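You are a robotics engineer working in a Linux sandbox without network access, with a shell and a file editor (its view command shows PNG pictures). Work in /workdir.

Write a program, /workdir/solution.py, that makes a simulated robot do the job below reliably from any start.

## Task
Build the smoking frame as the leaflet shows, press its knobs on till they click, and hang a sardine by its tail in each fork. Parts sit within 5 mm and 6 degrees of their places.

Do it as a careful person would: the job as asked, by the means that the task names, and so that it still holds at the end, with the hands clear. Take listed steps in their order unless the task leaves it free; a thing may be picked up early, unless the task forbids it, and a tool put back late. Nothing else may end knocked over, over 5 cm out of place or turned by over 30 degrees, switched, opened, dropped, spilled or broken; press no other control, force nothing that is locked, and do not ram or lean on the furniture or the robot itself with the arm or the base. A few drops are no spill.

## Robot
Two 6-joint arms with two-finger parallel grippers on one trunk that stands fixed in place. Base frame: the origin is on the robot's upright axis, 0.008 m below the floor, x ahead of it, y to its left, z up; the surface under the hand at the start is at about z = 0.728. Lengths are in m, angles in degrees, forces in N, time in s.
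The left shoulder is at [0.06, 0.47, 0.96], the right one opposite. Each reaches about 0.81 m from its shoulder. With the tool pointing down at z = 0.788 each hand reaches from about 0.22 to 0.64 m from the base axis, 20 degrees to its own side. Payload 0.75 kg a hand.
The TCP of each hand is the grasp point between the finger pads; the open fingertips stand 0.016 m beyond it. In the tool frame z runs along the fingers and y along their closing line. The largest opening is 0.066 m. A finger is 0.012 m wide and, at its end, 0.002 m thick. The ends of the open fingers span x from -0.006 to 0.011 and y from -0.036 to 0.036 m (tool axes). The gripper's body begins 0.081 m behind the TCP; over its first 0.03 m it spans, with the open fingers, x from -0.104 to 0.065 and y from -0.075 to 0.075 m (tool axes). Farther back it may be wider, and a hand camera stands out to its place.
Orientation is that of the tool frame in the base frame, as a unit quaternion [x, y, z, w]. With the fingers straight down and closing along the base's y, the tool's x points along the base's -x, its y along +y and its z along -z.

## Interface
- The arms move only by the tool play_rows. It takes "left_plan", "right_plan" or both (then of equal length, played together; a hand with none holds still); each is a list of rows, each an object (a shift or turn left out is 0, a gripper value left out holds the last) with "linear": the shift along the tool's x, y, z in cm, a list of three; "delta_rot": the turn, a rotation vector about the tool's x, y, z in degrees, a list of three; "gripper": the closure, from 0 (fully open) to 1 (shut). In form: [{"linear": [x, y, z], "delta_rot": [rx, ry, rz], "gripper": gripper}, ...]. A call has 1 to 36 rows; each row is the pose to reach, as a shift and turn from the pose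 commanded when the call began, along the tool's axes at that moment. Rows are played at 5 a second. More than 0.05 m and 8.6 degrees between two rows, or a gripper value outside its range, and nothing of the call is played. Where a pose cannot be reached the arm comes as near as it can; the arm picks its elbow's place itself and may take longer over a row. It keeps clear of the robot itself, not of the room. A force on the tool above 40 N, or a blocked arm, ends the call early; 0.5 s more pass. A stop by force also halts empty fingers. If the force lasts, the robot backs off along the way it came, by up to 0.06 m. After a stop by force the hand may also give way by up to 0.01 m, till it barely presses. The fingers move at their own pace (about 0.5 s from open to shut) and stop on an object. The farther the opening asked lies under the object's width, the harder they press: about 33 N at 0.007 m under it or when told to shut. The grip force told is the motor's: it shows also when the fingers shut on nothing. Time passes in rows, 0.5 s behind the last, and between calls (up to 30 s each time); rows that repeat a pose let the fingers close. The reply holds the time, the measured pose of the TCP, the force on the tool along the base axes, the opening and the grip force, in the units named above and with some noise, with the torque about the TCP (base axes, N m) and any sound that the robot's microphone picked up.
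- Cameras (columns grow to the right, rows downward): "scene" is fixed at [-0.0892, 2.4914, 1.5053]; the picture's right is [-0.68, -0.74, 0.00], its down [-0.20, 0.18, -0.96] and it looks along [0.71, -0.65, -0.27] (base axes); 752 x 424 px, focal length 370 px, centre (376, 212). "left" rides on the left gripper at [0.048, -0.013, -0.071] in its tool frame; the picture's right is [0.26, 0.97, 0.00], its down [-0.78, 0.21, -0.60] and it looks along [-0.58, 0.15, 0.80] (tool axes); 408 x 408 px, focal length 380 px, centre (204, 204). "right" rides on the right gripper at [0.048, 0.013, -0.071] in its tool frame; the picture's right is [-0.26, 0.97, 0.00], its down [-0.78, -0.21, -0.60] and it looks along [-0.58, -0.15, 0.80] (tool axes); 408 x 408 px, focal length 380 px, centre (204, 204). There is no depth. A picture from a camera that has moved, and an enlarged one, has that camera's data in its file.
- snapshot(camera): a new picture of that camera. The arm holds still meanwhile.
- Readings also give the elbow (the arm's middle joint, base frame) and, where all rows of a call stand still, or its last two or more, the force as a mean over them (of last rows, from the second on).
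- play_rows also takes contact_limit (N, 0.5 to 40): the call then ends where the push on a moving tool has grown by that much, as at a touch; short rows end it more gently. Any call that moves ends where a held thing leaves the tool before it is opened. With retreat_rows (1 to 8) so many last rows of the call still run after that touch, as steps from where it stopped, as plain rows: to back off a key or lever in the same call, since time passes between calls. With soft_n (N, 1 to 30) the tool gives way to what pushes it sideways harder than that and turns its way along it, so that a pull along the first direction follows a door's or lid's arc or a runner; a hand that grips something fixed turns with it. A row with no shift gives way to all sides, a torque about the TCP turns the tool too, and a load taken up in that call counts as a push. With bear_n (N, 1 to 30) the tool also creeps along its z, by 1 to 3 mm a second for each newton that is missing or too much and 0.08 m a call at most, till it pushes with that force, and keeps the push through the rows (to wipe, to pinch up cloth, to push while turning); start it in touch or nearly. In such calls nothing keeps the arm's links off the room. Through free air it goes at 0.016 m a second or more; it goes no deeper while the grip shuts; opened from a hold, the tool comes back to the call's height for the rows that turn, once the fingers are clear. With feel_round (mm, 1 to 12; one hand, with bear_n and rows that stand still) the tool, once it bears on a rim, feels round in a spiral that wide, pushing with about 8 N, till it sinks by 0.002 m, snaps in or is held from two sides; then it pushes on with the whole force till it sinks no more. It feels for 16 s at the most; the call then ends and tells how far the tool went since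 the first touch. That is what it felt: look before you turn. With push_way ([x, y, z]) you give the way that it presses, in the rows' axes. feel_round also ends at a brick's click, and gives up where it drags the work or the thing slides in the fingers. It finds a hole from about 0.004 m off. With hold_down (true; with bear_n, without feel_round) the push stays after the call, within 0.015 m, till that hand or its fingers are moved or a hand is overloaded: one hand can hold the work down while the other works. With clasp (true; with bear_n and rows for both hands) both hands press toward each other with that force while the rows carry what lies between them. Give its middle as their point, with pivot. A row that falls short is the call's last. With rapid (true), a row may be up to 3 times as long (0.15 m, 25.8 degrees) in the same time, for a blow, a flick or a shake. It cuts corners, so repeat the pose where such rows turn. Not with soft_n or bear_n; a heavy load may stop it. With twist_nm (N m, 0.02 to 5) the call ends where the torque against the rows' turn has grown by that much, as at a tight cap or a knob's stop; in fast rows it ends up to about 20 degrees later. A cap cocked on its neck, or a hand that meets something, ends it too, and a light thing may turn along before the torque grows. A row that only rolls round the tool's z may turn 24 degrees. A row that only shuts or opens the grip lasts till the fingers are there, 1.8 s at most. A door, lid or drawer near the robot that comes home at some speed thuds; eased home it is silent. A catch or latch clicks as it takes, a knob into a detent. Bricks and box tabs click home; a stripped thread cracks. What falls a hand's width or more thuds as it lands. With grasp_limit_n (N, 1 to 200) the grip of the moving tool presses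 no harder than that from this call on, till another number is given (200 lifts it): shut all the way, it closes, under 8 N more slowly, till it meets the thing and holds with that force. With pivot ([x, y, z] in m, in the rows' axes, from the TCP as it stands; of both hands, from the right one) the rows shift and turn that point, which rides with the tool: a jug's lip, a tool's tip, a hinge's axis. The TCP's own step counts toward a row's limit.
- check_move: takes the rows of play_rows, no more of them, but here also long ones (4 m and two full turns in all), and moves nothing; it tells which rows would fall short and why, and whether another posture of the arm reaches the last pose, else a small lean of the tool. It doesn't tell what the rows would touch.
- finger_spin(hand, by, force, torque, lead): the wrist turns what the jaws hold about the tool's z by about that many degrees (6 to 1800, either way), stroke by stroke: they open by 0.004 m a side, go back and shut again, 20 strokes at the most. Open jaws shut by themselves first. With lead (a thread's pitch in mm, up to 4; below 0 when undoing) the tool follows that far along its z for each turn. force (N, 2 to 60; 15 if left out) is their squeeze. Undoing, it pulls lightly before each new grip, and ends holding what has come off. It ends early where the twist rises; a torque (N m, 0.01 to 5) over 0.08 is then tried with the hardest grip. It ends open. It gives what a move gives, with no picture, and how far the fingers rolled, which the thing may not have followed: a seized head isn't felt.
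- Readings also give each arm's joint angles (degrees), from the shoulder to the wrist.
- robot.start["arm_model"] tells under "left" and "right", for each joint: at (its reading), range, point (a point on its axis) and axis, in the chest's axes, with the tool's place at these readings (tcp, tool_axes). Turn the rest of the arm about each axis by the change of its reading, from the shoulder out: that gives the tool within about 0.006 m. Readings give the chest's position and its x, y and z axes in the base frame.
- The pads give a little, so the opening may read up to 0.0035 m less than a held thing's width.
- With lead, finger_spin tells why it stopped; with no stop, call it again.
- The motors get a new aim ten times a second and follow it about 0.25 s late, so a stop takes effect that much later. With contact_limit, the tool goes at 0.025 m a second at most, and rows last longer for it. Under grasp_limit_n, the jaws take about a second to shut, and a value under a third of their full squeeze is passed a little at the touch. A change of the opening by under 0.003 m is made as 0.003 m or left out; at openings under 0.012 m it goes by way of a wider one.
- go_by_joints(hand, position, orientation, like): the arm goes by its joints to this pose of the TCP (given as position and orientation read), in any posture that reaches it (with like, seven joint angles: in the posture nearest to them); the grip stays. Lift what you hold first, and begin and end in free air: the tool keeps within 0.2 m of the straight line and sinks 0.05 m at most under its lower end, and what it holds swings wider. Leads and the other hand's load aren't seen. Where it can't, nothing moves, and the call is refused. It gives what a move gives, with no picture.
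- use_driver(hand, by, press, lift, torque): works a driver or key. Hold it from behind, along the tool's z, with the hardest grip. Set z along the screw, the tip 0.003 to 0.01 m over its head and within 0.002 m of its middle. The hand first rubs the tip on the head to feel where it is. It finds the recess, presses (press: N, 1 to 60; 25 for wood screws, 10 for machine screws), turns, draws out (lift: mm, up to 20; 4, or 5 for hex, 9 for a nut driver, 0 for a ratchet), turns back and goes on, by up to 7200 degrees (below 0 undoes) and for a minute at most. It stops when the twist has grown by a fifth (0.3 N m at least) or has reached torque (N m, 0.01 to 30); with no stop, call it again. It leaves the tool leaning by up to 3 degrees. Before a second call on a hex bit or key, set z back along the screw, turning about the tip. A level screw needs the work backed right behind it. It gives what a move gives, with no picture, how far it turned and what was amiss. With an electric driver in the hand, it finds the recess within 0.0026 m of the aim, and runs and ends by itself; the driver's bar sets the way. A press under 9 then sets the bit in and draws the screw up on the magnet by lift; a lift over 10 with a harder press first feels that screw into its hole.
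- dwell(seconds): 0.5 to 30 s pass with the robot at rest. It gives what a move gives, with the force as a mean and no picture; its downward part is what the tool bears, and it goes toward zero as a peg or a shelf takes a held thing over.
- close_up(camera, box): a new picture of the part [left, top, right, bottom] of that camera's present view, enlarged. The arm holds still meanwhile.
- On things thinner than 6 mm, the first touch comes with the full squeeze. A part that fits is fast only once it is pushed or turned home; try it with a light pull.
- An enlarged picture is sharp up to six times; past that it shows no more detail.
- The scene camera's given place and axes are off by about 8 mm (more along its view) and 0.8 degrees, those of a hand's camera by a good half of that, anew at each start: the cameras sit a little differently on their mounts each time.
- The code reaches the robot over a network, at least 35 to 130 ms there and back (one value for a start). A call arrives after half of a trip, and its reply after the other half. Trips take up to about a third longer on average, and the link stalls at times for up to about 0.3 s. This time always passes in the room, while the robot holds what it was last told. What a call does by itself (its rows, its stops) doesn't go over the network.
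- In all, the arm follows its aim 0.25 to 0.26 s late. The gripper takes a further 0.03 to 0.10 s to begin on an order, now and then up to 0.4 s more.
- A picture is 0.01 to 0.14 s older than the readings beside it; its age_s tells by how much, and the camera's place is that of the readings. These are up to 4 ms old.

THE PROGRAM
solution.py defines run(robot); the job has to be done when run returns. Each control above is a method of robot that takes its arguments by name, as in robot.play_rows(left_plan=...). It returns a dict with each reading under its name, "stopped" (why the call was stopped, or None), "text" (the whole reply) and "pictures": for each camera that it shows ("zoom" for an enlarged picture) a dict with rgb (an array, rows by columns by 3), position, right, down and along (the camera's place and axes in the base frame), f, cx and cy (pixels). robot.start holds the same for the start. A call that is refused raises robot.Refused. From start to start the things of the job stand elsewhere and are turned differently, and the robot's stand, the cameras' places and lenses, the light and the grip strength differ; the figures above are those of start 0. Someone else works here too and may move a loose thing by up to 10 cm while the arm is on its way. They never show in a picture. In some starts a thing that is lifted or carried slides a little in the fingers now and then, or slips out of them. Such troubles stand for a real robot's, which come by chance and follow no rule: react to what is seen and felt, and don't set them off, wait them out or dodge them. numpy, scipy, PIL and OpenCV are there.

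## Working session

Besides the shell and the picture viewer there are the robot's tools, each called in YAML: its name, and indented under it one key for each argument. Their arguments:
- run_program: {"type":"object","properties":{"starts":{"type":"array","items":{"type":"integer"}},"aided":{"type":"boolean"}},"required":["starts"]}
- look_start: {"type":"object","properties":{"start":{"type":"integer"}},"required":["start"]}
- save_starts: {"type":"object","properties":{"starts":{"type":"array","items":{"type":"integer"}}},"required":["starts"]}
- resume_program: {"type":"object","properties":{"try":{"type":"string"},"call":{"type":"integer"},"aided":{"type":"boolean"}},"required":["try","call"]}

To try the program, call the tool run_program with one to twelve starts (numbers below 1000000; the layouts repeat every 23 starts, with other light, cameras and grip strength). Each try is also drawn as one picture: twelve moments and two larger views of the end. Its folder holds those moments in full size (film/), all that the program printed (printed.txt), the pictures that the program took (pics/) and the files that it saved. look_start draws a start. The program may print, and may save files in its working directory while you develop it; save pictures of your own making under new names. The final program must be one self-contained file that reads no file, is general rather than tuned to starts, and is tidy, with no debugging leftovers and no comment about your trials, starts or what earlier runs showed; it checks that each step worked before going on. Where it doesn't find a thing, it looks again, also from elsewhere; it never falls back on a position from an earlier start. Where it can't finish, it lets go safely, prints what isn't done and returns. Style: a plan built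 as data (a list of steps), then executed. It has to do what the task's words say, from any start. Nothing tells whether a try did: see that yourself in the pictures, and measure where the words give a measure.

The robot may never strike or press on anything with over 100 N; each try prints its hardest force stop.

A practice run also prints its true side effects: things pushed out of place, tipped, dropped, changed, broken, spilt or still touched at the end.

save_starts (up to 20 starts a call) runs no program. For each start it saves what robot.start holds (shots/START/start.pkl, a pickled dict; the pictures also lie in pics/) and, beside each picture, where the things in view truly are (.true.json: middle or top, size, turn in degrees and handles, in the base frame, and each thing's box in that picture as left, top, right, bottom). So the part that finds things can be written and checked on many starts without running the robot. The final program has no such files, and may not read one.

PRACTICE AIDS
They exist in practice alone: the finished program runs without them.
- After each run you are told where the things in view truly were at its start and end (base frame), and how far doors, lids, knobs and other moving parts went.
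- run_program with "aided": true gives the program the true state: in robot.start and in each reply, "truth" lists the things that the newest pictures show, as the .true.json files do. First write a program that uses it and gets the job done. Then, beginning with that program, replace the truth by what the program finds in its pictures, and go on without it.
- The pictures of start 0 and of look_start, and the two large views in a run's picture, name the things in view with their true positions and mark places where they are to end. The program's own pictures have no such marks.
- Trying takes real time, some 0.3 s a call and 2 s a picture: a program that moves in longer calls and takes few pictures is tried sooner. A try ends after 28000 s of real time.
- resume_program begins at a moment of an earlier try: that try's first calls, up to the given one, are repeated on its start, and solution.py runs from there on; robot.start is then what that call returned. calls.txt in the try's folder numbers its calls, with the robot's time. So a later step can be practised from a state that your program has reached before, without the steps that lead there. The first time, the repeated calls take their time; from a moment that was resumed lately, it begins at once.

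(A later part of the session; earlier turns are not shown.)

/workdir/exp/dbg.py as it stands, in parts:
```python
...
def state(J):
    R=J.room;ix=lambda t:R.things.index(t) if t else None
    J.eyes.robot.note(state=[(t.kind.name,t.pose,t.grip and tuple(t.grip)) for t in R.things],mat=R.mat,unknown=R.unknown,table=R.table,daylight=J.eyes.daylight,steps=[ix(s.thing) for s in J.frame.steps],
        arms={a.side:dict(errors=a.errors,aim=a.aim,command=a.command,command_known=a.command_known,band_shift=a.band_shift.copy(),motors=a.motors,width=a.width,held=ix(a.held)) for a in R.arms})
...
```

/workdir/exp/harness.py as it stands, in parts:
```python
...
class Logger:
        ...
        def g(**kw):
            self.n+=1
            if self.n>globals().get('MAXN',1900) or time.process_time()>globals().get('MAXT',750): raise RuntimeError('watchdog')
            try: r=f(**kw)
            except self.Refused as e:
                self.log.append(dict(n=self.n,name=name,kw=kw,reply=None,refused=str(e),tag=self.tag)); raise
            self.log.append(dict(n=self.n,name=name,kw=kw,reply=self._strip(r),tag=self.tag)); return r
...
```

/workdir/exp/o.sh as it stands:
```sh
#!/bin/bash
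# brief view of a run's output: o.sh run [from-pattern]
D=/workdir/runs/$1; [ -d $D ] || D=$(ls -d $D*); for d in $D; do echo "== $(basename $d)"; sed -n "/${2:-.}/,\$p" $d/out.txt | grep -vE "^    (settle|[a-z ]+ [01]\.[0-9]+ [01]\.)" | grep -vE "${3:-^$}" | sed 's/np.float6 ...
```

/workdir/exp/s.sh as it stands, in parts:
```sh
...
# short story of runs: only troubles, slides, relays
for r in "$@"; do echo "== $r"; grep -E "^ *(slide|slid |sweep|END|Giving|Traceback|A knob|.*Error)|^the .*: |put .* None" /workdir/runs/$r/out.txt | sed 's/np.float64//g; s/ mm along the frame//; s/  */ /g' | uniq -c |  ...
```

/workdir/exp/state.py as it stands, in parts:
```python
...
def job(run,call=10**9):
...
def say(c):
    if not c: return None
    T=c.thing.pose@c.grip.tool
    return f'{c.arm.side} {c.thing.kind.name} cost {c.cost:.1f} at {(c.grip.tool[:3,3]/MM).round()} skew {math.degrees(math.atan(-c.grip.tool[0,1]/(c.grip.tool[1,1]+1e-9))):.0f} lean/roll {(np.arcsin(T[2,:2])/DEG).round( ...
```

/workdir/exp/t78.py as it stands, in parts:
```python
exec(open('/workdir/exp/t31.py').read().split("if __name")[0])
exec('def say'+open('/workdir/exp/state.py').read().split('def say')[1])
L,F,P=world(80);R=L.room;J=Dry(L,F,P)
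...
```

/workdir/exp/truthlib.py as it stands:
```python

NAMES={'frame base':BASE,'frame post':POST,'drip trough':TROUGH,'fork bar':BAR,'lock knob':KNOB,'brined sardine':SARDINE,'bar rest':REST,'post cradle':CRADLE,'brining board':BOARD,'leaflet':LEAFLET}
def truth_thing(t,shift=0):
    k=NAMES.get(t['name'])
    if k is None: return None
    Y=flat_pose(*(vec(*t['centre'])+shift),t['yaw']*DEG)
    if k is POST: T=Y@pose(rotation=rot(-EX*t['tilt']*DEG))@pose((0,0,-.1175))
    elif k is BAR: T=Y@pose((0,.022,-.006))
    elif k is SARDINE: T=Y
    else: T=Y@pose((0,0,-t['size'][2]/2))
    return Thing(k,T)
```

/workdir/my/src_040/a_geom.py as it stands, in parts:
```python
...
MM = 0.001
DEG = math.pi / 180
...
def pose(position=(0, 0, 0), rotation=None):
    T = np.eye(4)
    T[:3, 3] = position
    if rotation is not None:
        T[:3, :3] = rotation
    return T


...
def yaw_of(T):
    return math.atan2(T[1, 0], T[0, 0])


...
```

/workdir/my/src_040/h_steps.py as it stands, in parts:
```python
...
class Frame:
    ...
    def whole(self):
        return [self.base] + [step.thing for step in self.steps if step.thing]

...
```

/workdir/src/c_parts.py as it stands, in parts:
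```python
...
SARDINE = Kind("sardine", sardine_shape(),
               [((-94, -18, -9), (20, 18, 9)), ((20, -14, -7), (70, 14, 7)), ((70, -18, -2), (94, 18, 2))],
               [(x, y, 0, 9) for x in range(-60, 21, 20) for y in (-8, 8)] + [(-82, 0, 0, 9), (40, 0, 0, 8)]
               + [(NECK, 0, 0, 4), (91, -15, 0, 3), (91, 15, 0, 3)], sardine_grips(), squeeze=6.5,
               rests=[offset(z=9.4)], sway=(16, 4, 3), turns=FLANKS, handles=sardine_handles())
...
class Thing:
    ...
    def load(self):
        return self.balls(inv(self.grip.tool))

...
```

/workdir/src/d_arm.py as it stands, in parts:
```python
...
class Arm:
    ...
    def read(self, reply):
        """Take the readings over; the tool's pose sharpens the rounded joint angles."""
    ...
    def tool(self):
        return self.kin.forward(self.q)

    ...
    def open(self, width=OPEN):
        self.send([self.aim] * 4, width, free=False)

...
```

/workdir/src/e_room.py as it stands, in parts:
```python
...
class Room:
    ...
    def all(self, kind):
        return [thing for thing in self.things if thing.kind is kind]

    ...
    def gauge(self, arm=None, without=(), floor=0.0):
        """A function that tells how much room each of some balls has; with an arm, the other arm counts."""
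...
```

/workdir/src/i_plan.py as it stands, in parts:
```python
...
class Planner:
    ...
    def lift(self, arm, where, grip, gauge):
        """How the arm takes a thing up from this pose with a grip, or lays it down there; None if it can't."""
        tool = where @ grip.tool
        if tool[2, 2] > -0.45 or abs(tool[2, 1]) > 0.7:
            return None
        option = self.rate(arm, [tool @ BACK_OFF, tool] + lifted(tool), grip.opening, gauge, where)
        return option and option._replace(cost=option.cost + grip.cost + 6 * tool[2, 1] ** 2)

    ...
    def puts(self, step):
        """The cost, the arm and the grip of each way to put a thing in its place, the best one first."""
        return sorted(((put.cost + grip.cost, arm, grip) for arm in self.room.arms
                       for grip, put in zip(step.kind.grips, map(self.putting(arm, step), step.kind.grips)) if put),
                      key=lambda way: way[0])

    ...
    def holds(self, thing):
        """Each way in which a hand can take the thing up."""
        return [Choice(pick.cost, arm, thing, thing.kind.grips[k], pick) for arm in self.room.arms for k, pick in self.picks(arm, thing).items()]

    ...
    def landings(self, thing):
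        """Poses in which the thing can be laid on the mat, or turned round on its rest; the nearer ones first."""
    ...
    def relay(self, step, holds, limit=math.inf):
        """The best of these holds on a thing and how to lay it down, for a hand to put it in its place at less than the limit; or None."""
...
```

View /workdir/my/b.png

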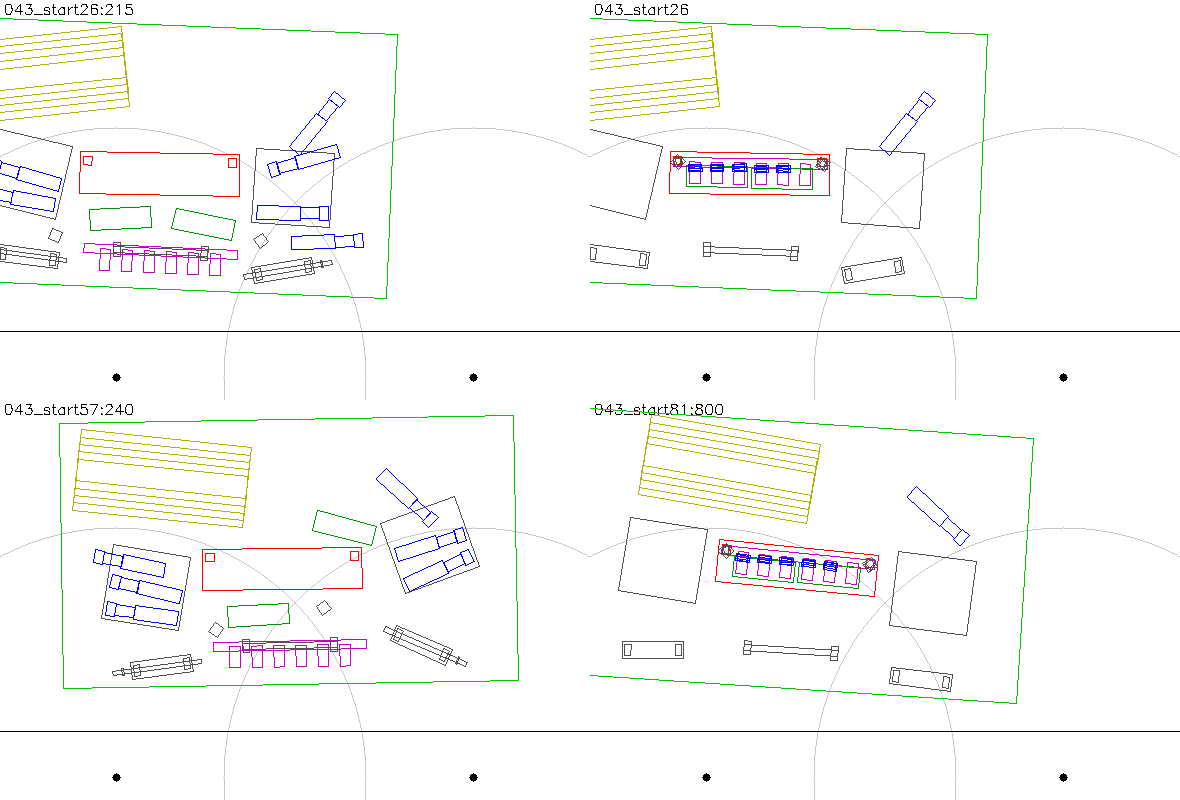

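```bash
cd /workdir; exp/o.sh 043_start81 "call 769" "haul|lag|fit |sweep|shut" | grep -E "inspected|slid " | head -24; exp/o.sh 043_start26 "clearing" | head -12;  exp/o.sh 043_start57 "clearing" | head -20
```

```text
 slid [ 0.6474 -0.2245 0.7368] -132.9869129310053
 inspected 0.81 [ 0.6597 -0.2243 0.736 ] [ 0.1 -0. 0. ] [-1.0274 -2.4088]
 slid [ 0.6429 -0.2505 0.7351] -130.94841269410085
 inspected 0.79 [ 0.6385 -0.2547 0.7362] [ 0.6 -0.1 0.6] [-1.0136 -2.5575]
 slid [ 0.6427 -0.2821 0.7352] -129.91071278860403
 inspected 0.78 [ 0.6438 -0.284 0.7358] [ 0.1 0.4 -0.8] [-1.3132 -8.564 ]
 slid [ 0.6139 -0.2728 0.7358] -130.22510794634724
 inspected 0.68 [ 0.62 -0.2792 0.7347] [ 0.5 0.9 -0.5] [ -1.1297 -22.7667]
 slid [ 0.5892 -0.2789 0.7373] -131.64377333371823
 inspected 0.81 [ 0.5934 -0.2864 0.7369] [-0. 0.6 0.7] [-1.1741 -1.1087]
 slid [ 0.6266 -0.2855 0.7351] -141.9978690645268
 inspected 0.79 [ 0.6317 -0.2948 0.7358] [-0.4 -0. -0.4] [-1.0784 -1.8565]
 slid [ 0.6073 -0.2715 0.7346] -137.1862443748647
 inspected 0.8 [ 0.6106 -0.2791 0.7354] [ 0.4 -0.1 -0.4] [-1.1039 2.2881]
 slid [ 0.642 -0.2878 0.7347] -145.2433509203093
 inspected 0.8 [ 0.6404 -0.2893 0.736 ] [ 0.4 0.2 -1.6] [-1.1446 -2.3647]
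 slid [ 0.6735 -0.2888 0.7352] -144.41739270712176
 inspected 0.84 [ 0.672 -0.2894 0.7361] [ 0.7 0.3 -0.4] [-1.2882 -5.3852]
 slid [ 0.6562 -0.2622 0.7356] -144.20864762663092
 inspected 0.78 [ 0.6536 -0.2649 0.7371] [-0. 0.5 0.6] [-1.1416 -1.3801]
 slid [ 0.6521 -0.2306 0.7357] -143.3221475035567
== 043_start26
the clearing of the posts' surroundings try 0.5 call 119
 fit 122 sardine [ 0. -0.2 -0.9 -0. 0. -0.2] 0.71
 shut 33.9
the clearing of the posts' surroundings try 1.0 call 131
 lag -0.3 [ 1.1 -1.1 0.3] [ 0.8 -0.2 1.4]
 slide RAKE left sardine 7.2 [([0.728, 0.12 , 0.934]), array([0.728, 0.12 , 0.874]), array([0.663, 0.008, 0.874]), array([0.663, 0.008, 0.934])] call 137
 fit 140 post [-0.2 0.1 -0.4 -0. 0. 0. ] 0.78
 shut 11.2
 lag 3.9 [-3. -2.2 -3.9] [-4.8 -4.8 4.7]
the clearing of the posts' surroundings try 1.5 call 165
 sweep 6 181
== 043_start57
the clearing of the posts' surroundings try 0.5 call 121
 slide RAKE right trough 5.2 [([ 0.706, -0.119, 0.93 ]), array([ 0.706, -0.119, 0.87 ]), array([ 0.651, -0.214, 0.87 ]), array([ 0.651, -0.214, 0.93 ])] call 121
 fit 123 post [-0.1 0.1 0.4 -0. 0. -0.2] 0.65
 shut 11.2
 lag -0.2 [0.4 0.1 0.2] [-2. 0.4 1.6]
the clearing of the posts' surroundings try 1.0 call 141
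 sweep 6 157
 slide RAKE right trough 3.7 [([ 0.67 , -0.187, 0.907]), array([ 0.67 , -0.187, 0.847]), array([ 0.632, -0.219, 0.847]), array([ 0.632, -0.219, 0.907])] call 157
 fit 160 post [ 1.2 2.2 0.2 0. -0. -0.3] 0.71
 shut 11.2
 lag 0.5 [-0.8 -0.2 -0.5] [-2.1 -0.2 0.9]
the clearing of the posts' surroundings try 1.5 call 178
 sweep 5 190
 sweep 5 208
the post at -190 try 0.5 call 208
 fit 211 post [ 0.2 0.4 0.3 -0. -0. 0.1] 0.81
 shut 11.2
 put -190.0 left ((0.2), ([ 20., 48., 100., -11., -59., 6.])) call 215
 fit 225 anchor [-0.4 2.5 -1.5 0. 0. -0.4] 0.72
```

```bash
cd /workdir; cat > exp/t79.py <<'E'
exec(open('/workdir/exp/state.py').read())
for n in (870,1000,1040):
    J=job('043_start81',n);P=J.planner;R=J.room
    log,_=load('043_start81')
    t=[t for t in R.all(SARDINE) if t not in J.frame.whole()][0]
    st=[s for s in J.frame.steps if s.kind is SARDINE and not s.thing][0]
    H=P.holds(t);print(n,t.pose[:3,3].round(3),st.x,len(H),[say(h) for h in sorted(H,key=lambda h:h.cost)[:2]])
    U=P.puts(st);print(len(U),[(round(c,1),a.side,(g.tool[:3,3]/MM).round().tolist(),g.tool[:3,2].round(1).tolist()) for c,a,g in U[:30:2]])
    W=P.landings(t);g=R.gauge(without=[t]);t0=time.time()
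    up=[w for w in W if any(P.lift(a,w,gr,g) for c,a,gr in U)]
    print(len(W),len(up),time.time()-t0,sorted([(*w[:2,3].round(2).tolist(),round(yaw_of(w)/DEG)) for w in up],key=lambda v:v[1])[:14])
    print(P.relay(st,H) and 'relay ok' if H else None)
E
python3 exp/t79.py 2>&1 | tail -30 | sed 's/np.float64//g'
```

```text
870 [ 0.638 -0.254  0.736] 145 0 []
54 [((0.6), 'left', [-16.0, 0.0, -10.0], [-0.2, 0.0, 1.0]), ((0.6), 'left', [-18.0, 0.0, -10.0], [0.0, 0.0, 1.0]), ((0.9), 'left', [-21.0, 0.0, -11.0], [-0.2, 0.0, 1.0]), ((1.2), 'left', [-19.0, 0.0, -11.0], [-0.3, 0.0, 0.9]), ((1.2), 'left', [-14.0, 0.0, -9.0], [-0.3, 0.0, 0.9]), ((1.3), 'left', [-31.0, 0.0, -10.0], [-0.2, 0.0, 1.0]), ((1.4), 'left', [4.0, 0.0, -10.0], [-0.2, 0.0, 1.0]), ((1.4), 'left', [2.0, 0.0, -10.0], [0.0, 0.0, 1.0]), ((1.5), 'left', [-32.0, 0.0, -10.0], [0.0, 0.0, 1.0]), ((1.6), 'left', [-36.0, 0.0, -11.0], [-0.2, 0.0, 1.0]), ((1.6), 'left', [6.0, 0.0, -9.0], [-0.3, 0.0, 0.9]), ((1.8), 'left', [-1.0, 0.0, -11.0], [-0.2, 0.0, 1.0]), ((1.9), 'left', [-2.0, 0.0, -10.0], [0.0, 0.0, 1.0]), ((1.9), 'left', [1.0, 0.0, -11.0], [0.2, 0.0, 1.0]), ((2.0), 'left', [1.0, 0.0, -11.0], [-0.3, 0.0, 0.9])]
900 387 0.9585573673248291 [(0.4, -0.1, 92), (0.37, -0.1, 84), (0.4, -0.1, 77), (0.39, -0.07, 90), (0.39, -0.06, 69), (0.39, -0.06, 103), (0.39, -0.06, -103), (0.4, -0.05, 70), (0.41, -0.04, -112), (0.41, -0.04, 96), (0.4, -0.02, 78), (0.41, -0.02, 66), (0.42, -0.02, 72), (0.41, -0.02, 93)]
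None
1000 [ 0.632 -0.295  0.736] 145 0 []
54 [((0.6), 'left', [-16.0, 0.0, -10.0], [-0.2, 0.0, 1.0]), ((0.6), 'left', [-18.0, 0.0, -10.0], [0.0, 0.0, 1.0]), ((0.9), 'left', [-21.0, 0.0, -11.0], [-0.2, 0.0, 1.0]), ((1.2), 'left', [-19.0, 0.0, -11.0], [-0.3, 0.0, 0.9]), ((1.2), 'left', [-14.0, 0.0, -9.0], [-0.3, 0.0, 0.9]), ((1.3), 'left', [-31.0, 0.0, -10.0], [-0.2, 0.0, 1.0]), ((1.4), 'left', [4.0, 0.0, -10.0], [-0.2, 0.0, 1.0]), ((1.4), 'left', [2.0, 0.0, -10.0], [0.0, 0.0, 1.0]), ((1.5), 'left', [-32.0, 0.0, -10.0], [0.0, 0.0, 1.0]), ((1.6), 'left', [-36.0, 0.0, -11.0], [-0.2, 0.0, 1.0]), ((1.6), 'left', [6.0, 0.0, -9.0], [-0.3, 0.0, 0.9]), ((1.8), 'left', [-1.0, 0.0, -11.0], [-0.2, 0.0, 1.0]), ((1.9), 'left', [-2.0, 0.0, -10.0], [0.0, 0.0, 1.0]), ((1.9), 'left', [1.0, 0.0, -11.0], [0.2, 0.0, 1.0]), ((2.0), 'left', [1.0, 0.0, -11.0], [-0.3, 0.0, 0.9])]
900 387 0.9312887191772461 [(0.4, -0.1, 92), (0.37, -0.1, 84), (0.4, -0.1, 77), (0.39, -0.07, 90), (0.39, -0.06, 69), (0.39, -0.06, 103), (0.39, -0.06, -103), (0.4, -0.05, 70), (0.41, -0.04, -112), (0.41, -0.04, 96), (0.4, -0.02, 78), (0.41, -0.02, 66), (0.42, -0.02, 72), (0.41, -0.02, 93)]
None
1040 [ 0.61  -0.279  0.736] 145 0 []
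54 [((0.6), 'left', [-16.0, 0.0, -10.0], [-0.2, 0.0, 1.0]), ((0.6), 'left', [-18.0, 0.0, -10.0], [0.0, 0.0, 1.0]), ((0.9), 'left', [-21.0, 0.0, -11.0], [-0.2, 0.0, 1.0]), ((1.2), 'left', [-19.0, 0.0, -11.0], [-0.3, 0.0, 0.9]), ((1.2), 'left', [-14.0, 0.0, -9.0], [-0.3, 0.0, 0.9]), ((1.3), 'left', [-31.0, 0.0, -10.0], [-0.2, 0.0, 1.0]), ((1.4), 'left', [4.0, 0.0, -10.0], [-0.2, 0.0, 1.0]), ((1.4), 'left', [2.0, 0.0, -10.0], [0.0, 0.0, 1.0]), ((1.5), 'left', [-32.0, 0.0, -10.0], [0.0, 0.0, 1.0]), ((1.6), 'left', [-36.0, 0.0, -11.0], [-0.2, 0.0, 1.0]), ((1.6), 'left', [6.0, 0.0, -9.0], [-0.3, 0.0, 0.9]), ((1.8), 'left', [-1.0, 0.0, -11.0], [-0.2, 0.0, 1.0]), ((1.9), 'left', [-2.0, 0.0, -10.0], [0.0, 0.0, 1.0]), ((1.9), 'left', [1.0, 0.0, -11.0], [0.2, 0.0, 1.0]), ((2.0), 'left', [1.0, 0.0, -11.0], [-0.3, 0.0, 0.9])]
900 387 0.941431999206543 [(0.4, -0.1, 92), (0.37, -0.1, 84), (0.4, -0.1, 77), (0.39, -0.07, 90), (0.39, -0.06, 69), (0.39, -0.06, 103), (0.39, -0.06, -103), (0.4, -0.05, 70), (0.41, -0.04, -112), (0.41, -0.04, 96), (0.4, -0.02, 78), (0.41, -0.02, 66), (0.42, -0.02, 72), (0.41, -0.02, 93)]
None
```

```bash
cd /workdir; ls; wc src/*; cat build.sh
```

```text
__pycache__
build.sh
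dev.py
ed.py
exp
mont.py
my
off.py
pics
runs
shots
solution.py
src
start0
t1.py
t10.py
t11.py
t12.py
t2.py
t3.py
t4.py
t5.py
t6.py
t7.py
t8.py
t9.py
tab.py
   198    899   6714 src/a_geom.py
   372   2374  19364 src/b_vision.py
   315   2307  15446 src/c_parts.py
   381   2199  18848 src/d_arm.py
   184   1206   9083 src/e_room.py
   341   2168  18840 src/f_survey.py
   228   1623  13758 src/g_eyes.py
   263   1316   9896 src/h_steps.py
   346   2795  22110 src/i_plan.py
   407   1948  19370 src/j_work.py
  3035  18835 153429 total
#!/bin/bash
cd /workdir; cat src/[a-y]_*.py exp/truthlib.py exp/dbg.py $1 exp/harness.py > solution.py; python3 -m py_compile solution.py
```

```bash
cd /workdir; cat src/i_plan.py
```

```text
# ---------------------------------------------------------------------------
# Choosing the arm, the grip and the way for a step
# ---------------------------------------------------------------------------

Option = collections.namedtuple("Option", "cost postures way")
Choice = collections.namedtuple("Choice", "cost arm thing grip pick put", defaults=[None])
BACK_OFF = offset(z=-60)
HOVER = 8 * MM * EZ


def cheapest(options):
    return min(filter(None, options), key=lambda option: option.cost, default=None)


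def lifted(tool):
    """The tool's poses that lift a thing clear."""
    return [shifted(tool, 0.025 * EZ), shifted(tool @ BACK_OFF, 0.025 * EZ)]


class Planner:
    FOOTING = 0.17   # how far from its middle the base rubs on the mat

    def __init__(self, room):
        self.room, self.rng = room, np.random.default_rng(2)
        self.whim = 0   # chance added to costs, so that a step that failed is tried in another way

    @staticmethod
    def strain(arm, q, margin):
        """How ill a posture suits fine work."""
        return ((20 * DEG / q[4]) ** 6 + (32 * DEG / (q[2] - arm.kin.crank)) ** 4
                + (2 * margin / arm.kin.slack(q)) ** 2 + 2 * (not arm.steady(q)))

    def rate(self, arm, tools, opening, gauge, way=None, margin=4 * DEG):
        """The best postures that take the tool through these poses, or None."""
        options = []
        for q in arm.kin.solutions(tools[0], margin):
            run = [q]
            for T in tools[1:]:
                q = arm.kin.nearest(T, q, margin)
                if q is None or np.abs(q - run[-1]).max() > 50 * DEG or q[4] * run[0][4] < 0:
                    break
                run.append(q)
            else:
                options.append(Option(max(self.strain(arm, q, margin) for q in run) + 0.1 * (q[3] ** 2 + q[5] ** 2), run, way))
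        best = cheapest(options)
        if best is None or best.cost > 15:
            return None
        balls = np.vstack([self.room.balls(arm, q, opening) for q in best.postures])
        swelling = (gauge(balls) / balls[:, 3]).min()
        if swelling < 0.15:
            return None
        return best._replace(cost=best.cost + 5 * max(1 - swelling, 0) ** 2 + self.whim * self.rng.random())

    def lift(self, arm, where, grip, gauge):
        """How the arm takes a thing up from this pose with a grip, or lays it down there; None if it can't."""
        tool = where @ grip.tool
        if tool[2, 2] > -0.45 or abs(tool[2, 1]) > 0.7:
            return None
        option = self.rate(arm, [tool @ BACK_OFF, tool] + lifted(tool), grip.opening, gauge, where)
        return option and option._replace(cost=option.cost + grip.cost + 6 * tool[2, 1] ** 2)

    def picks(self, arm, thing):
        """For each grip with which the arm can take the thing up, how."""
        gauge, options = self.room.gauge(without=[thing]), []
        for roll, (k, grip) in itertools.product(thing.kind.rolls, enumerate(thing.kind.grips)):
            if abs(roll * grip.tool[0, 1]) < 1 and (option := self.lift(arm, thing.pose @ spin(EX, roll), grip, gauge)):
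                options.append((k, option._replace(cost=option.cost + abs(roll) / 5)))
        return dict(sorted(options, key=lambda pair: -pair[1].cost))

    def putting(self, arm, step):
        """A function that tells how the arm can put a thing in its place with a grip, if it can."""
        place, gauge, known = step.place(), self.room.gauge(without=[arm.held, step.thing]), {}

        def best(grip):
            options = []
            for way in (way for way in step.ways if way.facing * (way.core[0][1] @ grip.tool[:, 2]) >= 0):
                tools = [place @ T @ grip.tool for T in way.path]
                key = (tools[0].round(4) + 0.0).tobytes()
                if key not in known:
                    known[key] = self.rate(arm, tools + [tools[-1] @ BACK_OFF], grip.opening, gauge)
                if known[key]:
                    options.append(known[key]._replace(cost=known[key].cost + way.cost, way=way))
            return cheapest(options)
        return lambda grip: best(grip) if grip.cost < MAKESHIFT else None

    def table(self, steps, things):
        """For each step and each thing, the best choice or None."""
        choices = [[[] for _ in things] for _ in steps]
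        for arm in self.room.arms:
            picks = [self.picks(arm, thing) for thing in things]
            for step, row in zip(steps, choices):
                putting = self.putting(arm, step)
                puts = {k: putting(step.kind.grips[k]) for k in set().union(*picks)}
                for thing, options, cell in zip(things, picks, row):
                    cell += [Choice(pick.cost + puts[k].cost, arm, thing, step.kind.grips[k], pick, puts[k])
                             for k, pick in options.items() if puts[k]]
        return [[cheapest(cell) for cell in row] for row in choices]

    def match(self, steps, things):
        """Share the things out among the steps; for each step, its thing and the choice, if there is one."""
        table = self.table(steps[:len(things)], things)
        costs = [[choice.cost if choice else 100 + 20 * step.urgent() for choice in row] for step, row in zip(steps, table)]
        _, order = optimize.linear_sum_assignment(costs)
        return [(step, things[k], row[k]) for step, row, k in zip(steps, table, order)]

    def puts(self, step):
        """The cost, the arm and the grip of each way to put a thing in its place, the best one first."""
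        return sorted(((put.cost + grip.cost, arm, grip) for arm in self.room.arms
                       for grip, put in zip(step.kind.grips, map(self.putting(arm, step), step.kind.grips)) if put),
                      key=lambda way: way[0])

    def pressing(self, knob):
        """How to bring shut fingers over a knob."""
        gauge, choices = self.room.gauge(), []
        for arm, grip in itertools.product(self.room.arms, knob_presses()):
            option = self.rate(arm, [knob.pose @ grip.tool @ BACK_OFF, knob.pose @ grip.tool], 0, gauge)
            if option:
                choices.append(Choice(option.cost + grip.cost, arm, knob, grip, option))
        if not choices:
            raise Trouble("no hand reaches the knob")
        return cheapest(choices)

    def holds(self, thing):
        """Each way in which a hand can take the thing up."""
        return [Choice(pick.cost, arm, thing, thing.kind.grips[k], pick) for arm in self.room.arms for k, pick in self.picks(arm, thing).items()]

    def roundabout(self, step, things, limit):
        """How to take up one of the things so that it can be handed over for the step, or None."""
        for thing in things:
            if (holds := self.holds(thing)) and (relay := self.relay(step, holds, limit)):
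                return relay[0]
        return None

    def hemmed_in(self, frame):
        """The things that lie in the base's way, or that no hand will take up once the posts stand."""
        things = self.room.things
        self.room.things = things + [Thing(POST, step.place()) for step in frame.steps if step.kind is POST]
        found = [thing for thing in things if thing.kind in (TROUGH, KNOB, SARDINE)
                 and (self.in_lane(frame, thing) or all(hold.cost > MAKESHIFT for hold in self.holds(thing)))]
        self.room.things = things
        return found

    def in_lane(self, frame, thing, where=None):
        """Whether this is a trough that lies where a base that stands end on and far off has to be swung round."""
        x, y, _ = np.abs(apply(inv(frame.base.pose), thing.balls(where)[:, :3])).T
        far_off = self.room.remoteness(frame.base.pose[:3, 3]) > 0.615
        return thing.kind is TROUGH and frame.end_on() and far_off and np.any((x < 0.45) & (y < 0.28))

    def bite(self, sardine, grip, tool):
        """How far the worse fingertip reaches below the place where its pad would touch the sardine, mm."""
        x, across = grip.tool[0, 3] / MM, tool[:3, 1] @ sardine.pose[:3, 1:3] * (1, FLATNESS)
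        touch = girth(x) * unit(across) * (1, FLATNESS)
        return min(sardine.point(x, *side * touch)[2] - apply(tool, [(edge * MM, side * grip.width / 2, 16 * MM) for edge in (-2, 8)])[:, 2].min()
                   for side in (1, -1)) / MM

    def handles(self, thing):
        """Each grip by which a thing can be drawn, with how the thing is moved by the fingers' shutting."""
        if thing.kind is not SARDINE:
            return [(grip, np.eye(4)) for grip in thing.kind.handles]
        level, found = thing.level, []
        for grip in SARDINE.handles:
            tool = shifted(level @ grip.tool, grip.tool[0, 3] * thing.pose[2, 0] * EZ)
            bite = self.bite(thing, grip, shifted(tool, -min(self.room.headroom(tool, grip.width + 5 * MM), 0) * EZ))
            if bite > -2:
                tool = shifted(tool, max(2 * MM - self.room.headroom(tool, grip.opening), 0) * EZ)
                skew = math.atan(-grip.tool[0, 1] / grip.tool[1, 1])
                found.append((grip._replace(tool=inv(thing.pose) @ tool, cost=grip.cost + max(3 - bite, 0) ** 2 / 2),
                              turned(level, EZ * skew, thing.point(55 * np.sign(grip.tool[0, 3]), 0, 0)) @ inv(thing.pose)))
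        return found

    def tracks(self, thing, ignored, start, point=0 * EZ):
        """The ways, as poses a centimetre apart, on which a thing slides when this point of it is drawn."""
        blocks = self.room.blocks([thing] + ignored)
        rim = thing.kind.shape.outline(apply(inv(thing.pose), 9 * EZ))[0][::12]
        rim = np.vstack([rim, apply(inv(thing.pose), apply(thing.pose, rim) * (1, 1, 0) + (self.room.table + 4 * MM) * EZ)])
        least = np.minimum(distances(blocks, apply(thing.pose, rim)) - MM, 8 * MM)
        for heading in SPINS:
            track, pull = [start], 0.01 * heading[:3, 0]
            while len(track) < 18:
                across = np.cross(EZ, track[-1][:3, :3] @ point)
                turn = across @ pull / (across @ across + self.FOOTING ** 2) if thing.kind is BASE else 0
                where = shifted(turned(track[-1], EZ * turn, apply(track[-1], point)), pull)
                points = apply(where, rim)
                if np.any(distances(blocks, points) < least) or distances(self.room.mat, points).max() > 0:
                    break
                track = track + [where]
                if len(track) > 3 and len(track) % 2 == 0:
                    yield track

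    def drag(self, parts, fault):
        """How to slide some joined parts so that the fault of the first one's pose gets much smaller, or None.

        A sardine is held clear of the boards' edges meanwhile, and is tipped over at the end if it doesn't lie flat.
        """
        thing, best, tracks = parts[0], None, {}
        rise = (self.room.table + 0.03 - thing.pose[2, 3]) * EZ * (thing.kind is SARDINE)
        ignored = self.room.all(BOARD) if thing.kind is SARDINE else parts
        endings = [[spin(EX, way * angle) for angle in (10, 20, 30)] for way in (1, -1)] if abs((thing.pose - thing.level)[2, 1]) > 0.5 else [[]]
        rate = functools.partial(self.rate, margin=1.5 * DEG)
        for part, arm in itertools.product(parts, self.room.arms):
            gauge, free = self.room.gauge(without=[part]), self.room.gauge(without=parts)
            for grip, swing in self.handles(part) if part is thing or part.kind is POST else ():
                tool = part.pose @ grip.tool
                start = tool[2, 2] < -0.4 and rate(arm, [tool @ BACK_OFF, tool], grip.opening, gauge)
                if not start:
                    continue
                local = inv(swing @ thing.pose) @ tool
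                point = apply(local, vec(2.5, 0, 9) * MM).round(2) * (thing.kind is BASE)
                key = (*point, *swing[:2].round(3).ravel())
                if key not in tracks:
                    tracks[key] = sorted(((fault(track[-1]) + len(track) / 5, track) for track in self.tracks(thing, ignored, swing @ thing.pose, point)
                                          if fault(track[-1]) < fault(thing.level) - 3), key=lambda pair: pair[0])
                for (cost, track), ending in itertools.product(tracks[key], endings):
                    if best and cost + grip.cost + start.cost > best.cost:
                        break
                    tools = [shifted(where @ local, rise) for where in track + [track[-1] @ T for T in ending]]
                    option = rate(arm, [tool @ BACK_OFF, tool] + tools[2:-1:2] + [tools[-1], tools[-1] @ BACK_OFF], grip.opening, free)
                    cost += grip.cost + max(start.cost, option.cost) if option else math.inf
                    if cost < (best.cost if best else math.inf):
                        best = Choice(cost, arm, part, grip, option._replace(way=[inv(tool) @ T for T in tools]))
        return best

    def hook(self, sardine):
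        """How shut fingertips bear on the far slope of a sardine that lies across their way and draw it nearer, or None."""
        arm = min(self.room.arms, key=lambda arm: norm(arm.kin.shoulder - sardine.middle))
        out, across = unit((sardine.middle - arm.kin.shoulder) * (1, 1, 0)), sardine.level[:3, 1]
        pull, hinge = -unit(out + across * np.sign(across @ out)), np.cross(EZ, out)
        shifts = [(track[-1] - track[0])[:3, 3] for track in self.tracks(sardine, self.room.all(BOARD), sardine.pose) if len(track) < 9]
        shifts = [shift for shift in shifts if unit(shift) @ pull > 0.87]
        if abs(across @ out) < 0.65 or not shifts:
            return None
        shift, gauge, choices = max(shifts, key=pull.dot), self.room.gauge(without=[sardine]), []
        for x, slope, lean in itertools.product((-50, -20, 10, 30), (10, 17, 24, 31, 38), (35, 42, 45, 47)):
            skin = np.array([sardine.point(x, *T[:2, 0] * (1, FLATNESS) * girth(x)) for T in SPINS + list(SPINS @ spin(EZ, 10))])
            touch = skin[np.argmax(skin @ rot(hinge * slope * DEG) @ EZ)]
            tool = pose(touch + HOVER, axes_zy(rot(-hinge * lean * DEG) @ -EZ, hinge)) @ pose(-FINGERTIP)
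            way = [shifted(turned(tool, hinge * share * 14 * DEG, touch + HOVER), share * shift - HOVER) for share in np.linspace(0, 1, 8)]
            tools = [turned(tool, hinge * 9 * DEG, touch) @ BACK_OFF, tool, way[-1], shifted(way[-1], 0.05 * EZ)]
            if option := self.rate(arm, tools, 0, gauge, [inv(tool) @ T for T in way], 0.1 * DEG):
                cost = option.cost + 4 + abs(x + 20) / 20 + (24 / slope) ** 2
                choices.append(Choice(cost, arm, sardine, Grip(inv(sardine.pose) @ tool, 0, 0, 0), option))
        return cheapest(choices)

    def rake(self, thing):
        """How a hand takes up a post and with its foot draws nearer a thing that lies beyond the fingers' reach, or None."""
        room, choices = self.room, []
        beneath = [board for board in room.all(BOARD) if any(map(board.covers, thing.balls()[:, :3]))]
        shifts = [(track[-1] - track[0])[:3, 3] for track in self.tracks(thing, beneath, thing.pose) if len(track) < 13]
        shifts = [shift for shift in shifts if thing.kind is TROUGH or abs(unit(shift) @ thing.level[:3, 1]) > 0.69]
        shift = min([0 * EZ] + shifts, key=lambda shift: room.remoteness(thing.middle + shift))
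        if not shift.any() or room.remoteness(thing.middle) < 0.7:
            return None
        start = (thing.point(45 * np.sign(shift @ thing.pose[:3, 0]), 0, 12) if thing.kind is TROUGH
                 else thing.point(-20, 0, 0) - 0.05 * unit(shift))
        start[2], shift = room.table + 12 * MM, shift + 0.02 * unit(shift)
        for post in room.all(POST):
            gauge, free = room.gauge(without=[post]), room.gauge(without=[post, thing])
            holds = {(hold.arm, *hold.grip.tool[2].round(3)): hold for hold in sorted(self.holds(post), key=lambda hold: -hold.cost)}
            for hold, lean, turn in itertools.product(holds.values(), (25, 35, 45), SPINS):
                hinge = unit(np.cross(start - hold.arm.kin.shoulder, EZ))
                tool = pose(start, rot(hinge * lean * DEG)) @ turn @ hold.grip.tool
                tools = [shifted(tool, by) for by in (0.06 * EZ, 0 * EZ, shift, shift + 0.06 * EZ)]
                if self.rate(hold.arm, tools[:2], hold.grip.width, gauge) and (option := self.rate(hold.arm, tools, hold.grip.width, free, tools)):
                    choices.append(hold._replace(cost=hold.cost + option.cost + lean / 10, put=option))
        return cheapest(choices)

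    def shove(self, board):
        """How open fingertips push a board back toward its first place, or None if it is near enough or they can't."""
        choices, gauge, astray = [], self.room.gauge(), apply(inv(board.pose), board.home[:3, 3]) / MM
        for grip, arm in itertools.product(BOARD.handles if norm(astray) > 32 else (), self.room.arms):
            inward = -unit(grip.tool[:3, 3] * (1, 1, 0)).round()
            tool, distance = board.pose @ grip.tool, astray @ inward
            way = [board.pose @ offset(*inward * by) @ grip.tool for by in np.linspace(0, distance + 10, 8)]
            if distance > 15 and self.rate(arm, [tool @ BACK_OFF, tool], grip.opening, gauge):
                option = self.rate(arm, [tool @ BACK_OFF] + way, grip.opening, self.room.gauge(without=[board]), [inv(tool) @ T for T in way])
                choices.append(option and Choice(option.cost + grip.cost - distance, arm, board, grip, option))
        return cheapest(choices)

    def draw_nearer(self, things):
        """How to slide one of these things to where a hand can take it up well, or None; the nearest that none can comes first."""
        room, shoulders = self.room, [arm.kin.shoulder for arm in self.room.arms]
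        marks = vec((-70, 0, 0), (30, 0, 0), (-20, 30, 0), (-20, -30, 0)) * MM
        for thing in sorted(things, key=lambda thing: (bool(self.holds(thing)), cdist([thing.middle], shoulders).min())):
            tools = np.array([grip.tool for grip in thing.kind.grips if (thing.level @ grip.tool)[2, 2] < -0.8]).reshape(-1, 4, 4)
            wrists = tools[:, :3, 3] - tools[:, :3, 2] * room.arms[0].kin.hand
            blocks = room.blocks([thing] + room.all(BOARD))

            def fault(where):
                astride = any(len({board.covers(mark) for mark in apply(where, marks)}) > 1 for board in room.all(BOARD))
                return (200 * max(cdist(apply(where, wrists), shoulders).min(initial=1) - 0.55, 0)
                        + 100 * max(0.03 - distances(blocks, apply(where, marks)).min(), 0)
                        + 6 * astride + 6 * (gap(where, thing.pose)[0] < 0.025))
            if choice := cheapest([self.drag([thing], fault), thing.kind is SARDINE and not self.holds(thing) and self.hook(thing)]):
                return choice
        return None

    def bring_round(self, frame):
        """How to slide the frame to lie across the way ahead: near, but with room to reach through it to forks that face away."""
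        base = frame.base
        x, across = (0.55, EY) if frame.faces_away() else (0.44, -EY)

        def fault(where):
            shift, swing = where[:2, 3] - (x, base.pose[1, 3]), (where[:3, 0] - across) * SOCKET_X * MM
            return 280 * norm([shift[0], 0.35 * shift[1], swing[0], 0.5 * swing[1]])
        return self.drag(frame.whole(), fault)

    def landings(self, thing):
        """Poses in which the thing can be laid on the mat, or turned round on its rest; the nearer ones first."""
        room, rng, chart = self.room, np.random.default_rng(3), Chart((0.1, -1.1), (1.1, 1.1), 0.005)
        free = np.minimum(chart.distances(room.blocks([thing]), room.table + 0.01), -chart.distances(room.mat, room.table))
        spots = rng.uniform((0.25, -0.7, 0), (0.75, 0.7, 2 * math.pi), (60000, 3))
        found = [rest.pose @ offset(z=REST_HEIGHT) @ spin(EZ, 180) for rest in room.all(REST) if thing.kind is BAR]
        for rest in thing.kind.rests[:2]:
            x, y, _, radius = thing.balls(rest).T
            balls = (spots[:, :1] + 1j * spots[:, 1:2]) + (x + 1j * y) * np.exp(1j * spots[:, 2:])
            fits = spots[(chart.at(free, np.dstack([balls.real, balls.imag])) - radius).min(1) > 0.015]
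            _, unlike = np.unique((fits / (0.03, 0.04, 20 * DEG)).round(), axis=0, return_index=True)
            found += [flat_pose(x, y, room.table, yaw) @ rest for x, y, yaw in fits[unlike]]
        return sorted(found, key=lambda where: norm(where[:2, 3] - (0.3, 0)) + 0.15 * rng.random())

    def aside(self, hold, frame):
        """How a thing is laid down near the robot with this hold, or None."""
        gauge, wheres = self.room.gauge(without=[hold.thing]), self.landings(hold.thing)
        options = (self.lift(hold.arm, where, hold.grip, gauge) for where in wheres if not self.in_lane(frame, hold.thing, where))
        return next((option for option in options if option and option.cost < hold.grip.cost + 3), None)

    def relay(self, step, holds, limit=math.inf):
        """The best of these holds on a thing and how to lay it down, for a hand to put it in its place at less than the limit; or None."""
        thing, found = holds[0].thing, []
        gauge = self.room.gauge(without=[thing])
        onward = [way for way in self.puts(step) if way[0] < limit]
        holds = sorted(holds, key=lambda hold: hold.cost)
        for where in self.landings(thing) if onward else []:
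            ups = ((cost, self.lift(arm, where, grip, gauge)) for cost, arm, grip in onward)
            up = next((2 * cost + option.cost for cost, option in ups if option), None)
            for hold in holds if up else []:
                turn = min(step.kind.turns, key=lambda T: (where @ T @ hold.grip.tool)[2, 2])
                down = self.lift(hold.arm, where @ turn, hold.grip, gauge)
                if down:
                    found.append((hold.cost + down.cost + up, hold, down))
                    break
            if len(found) >= 25:
                break
        return min(found, key=lambda way: way[0])[1:] if found else None
```

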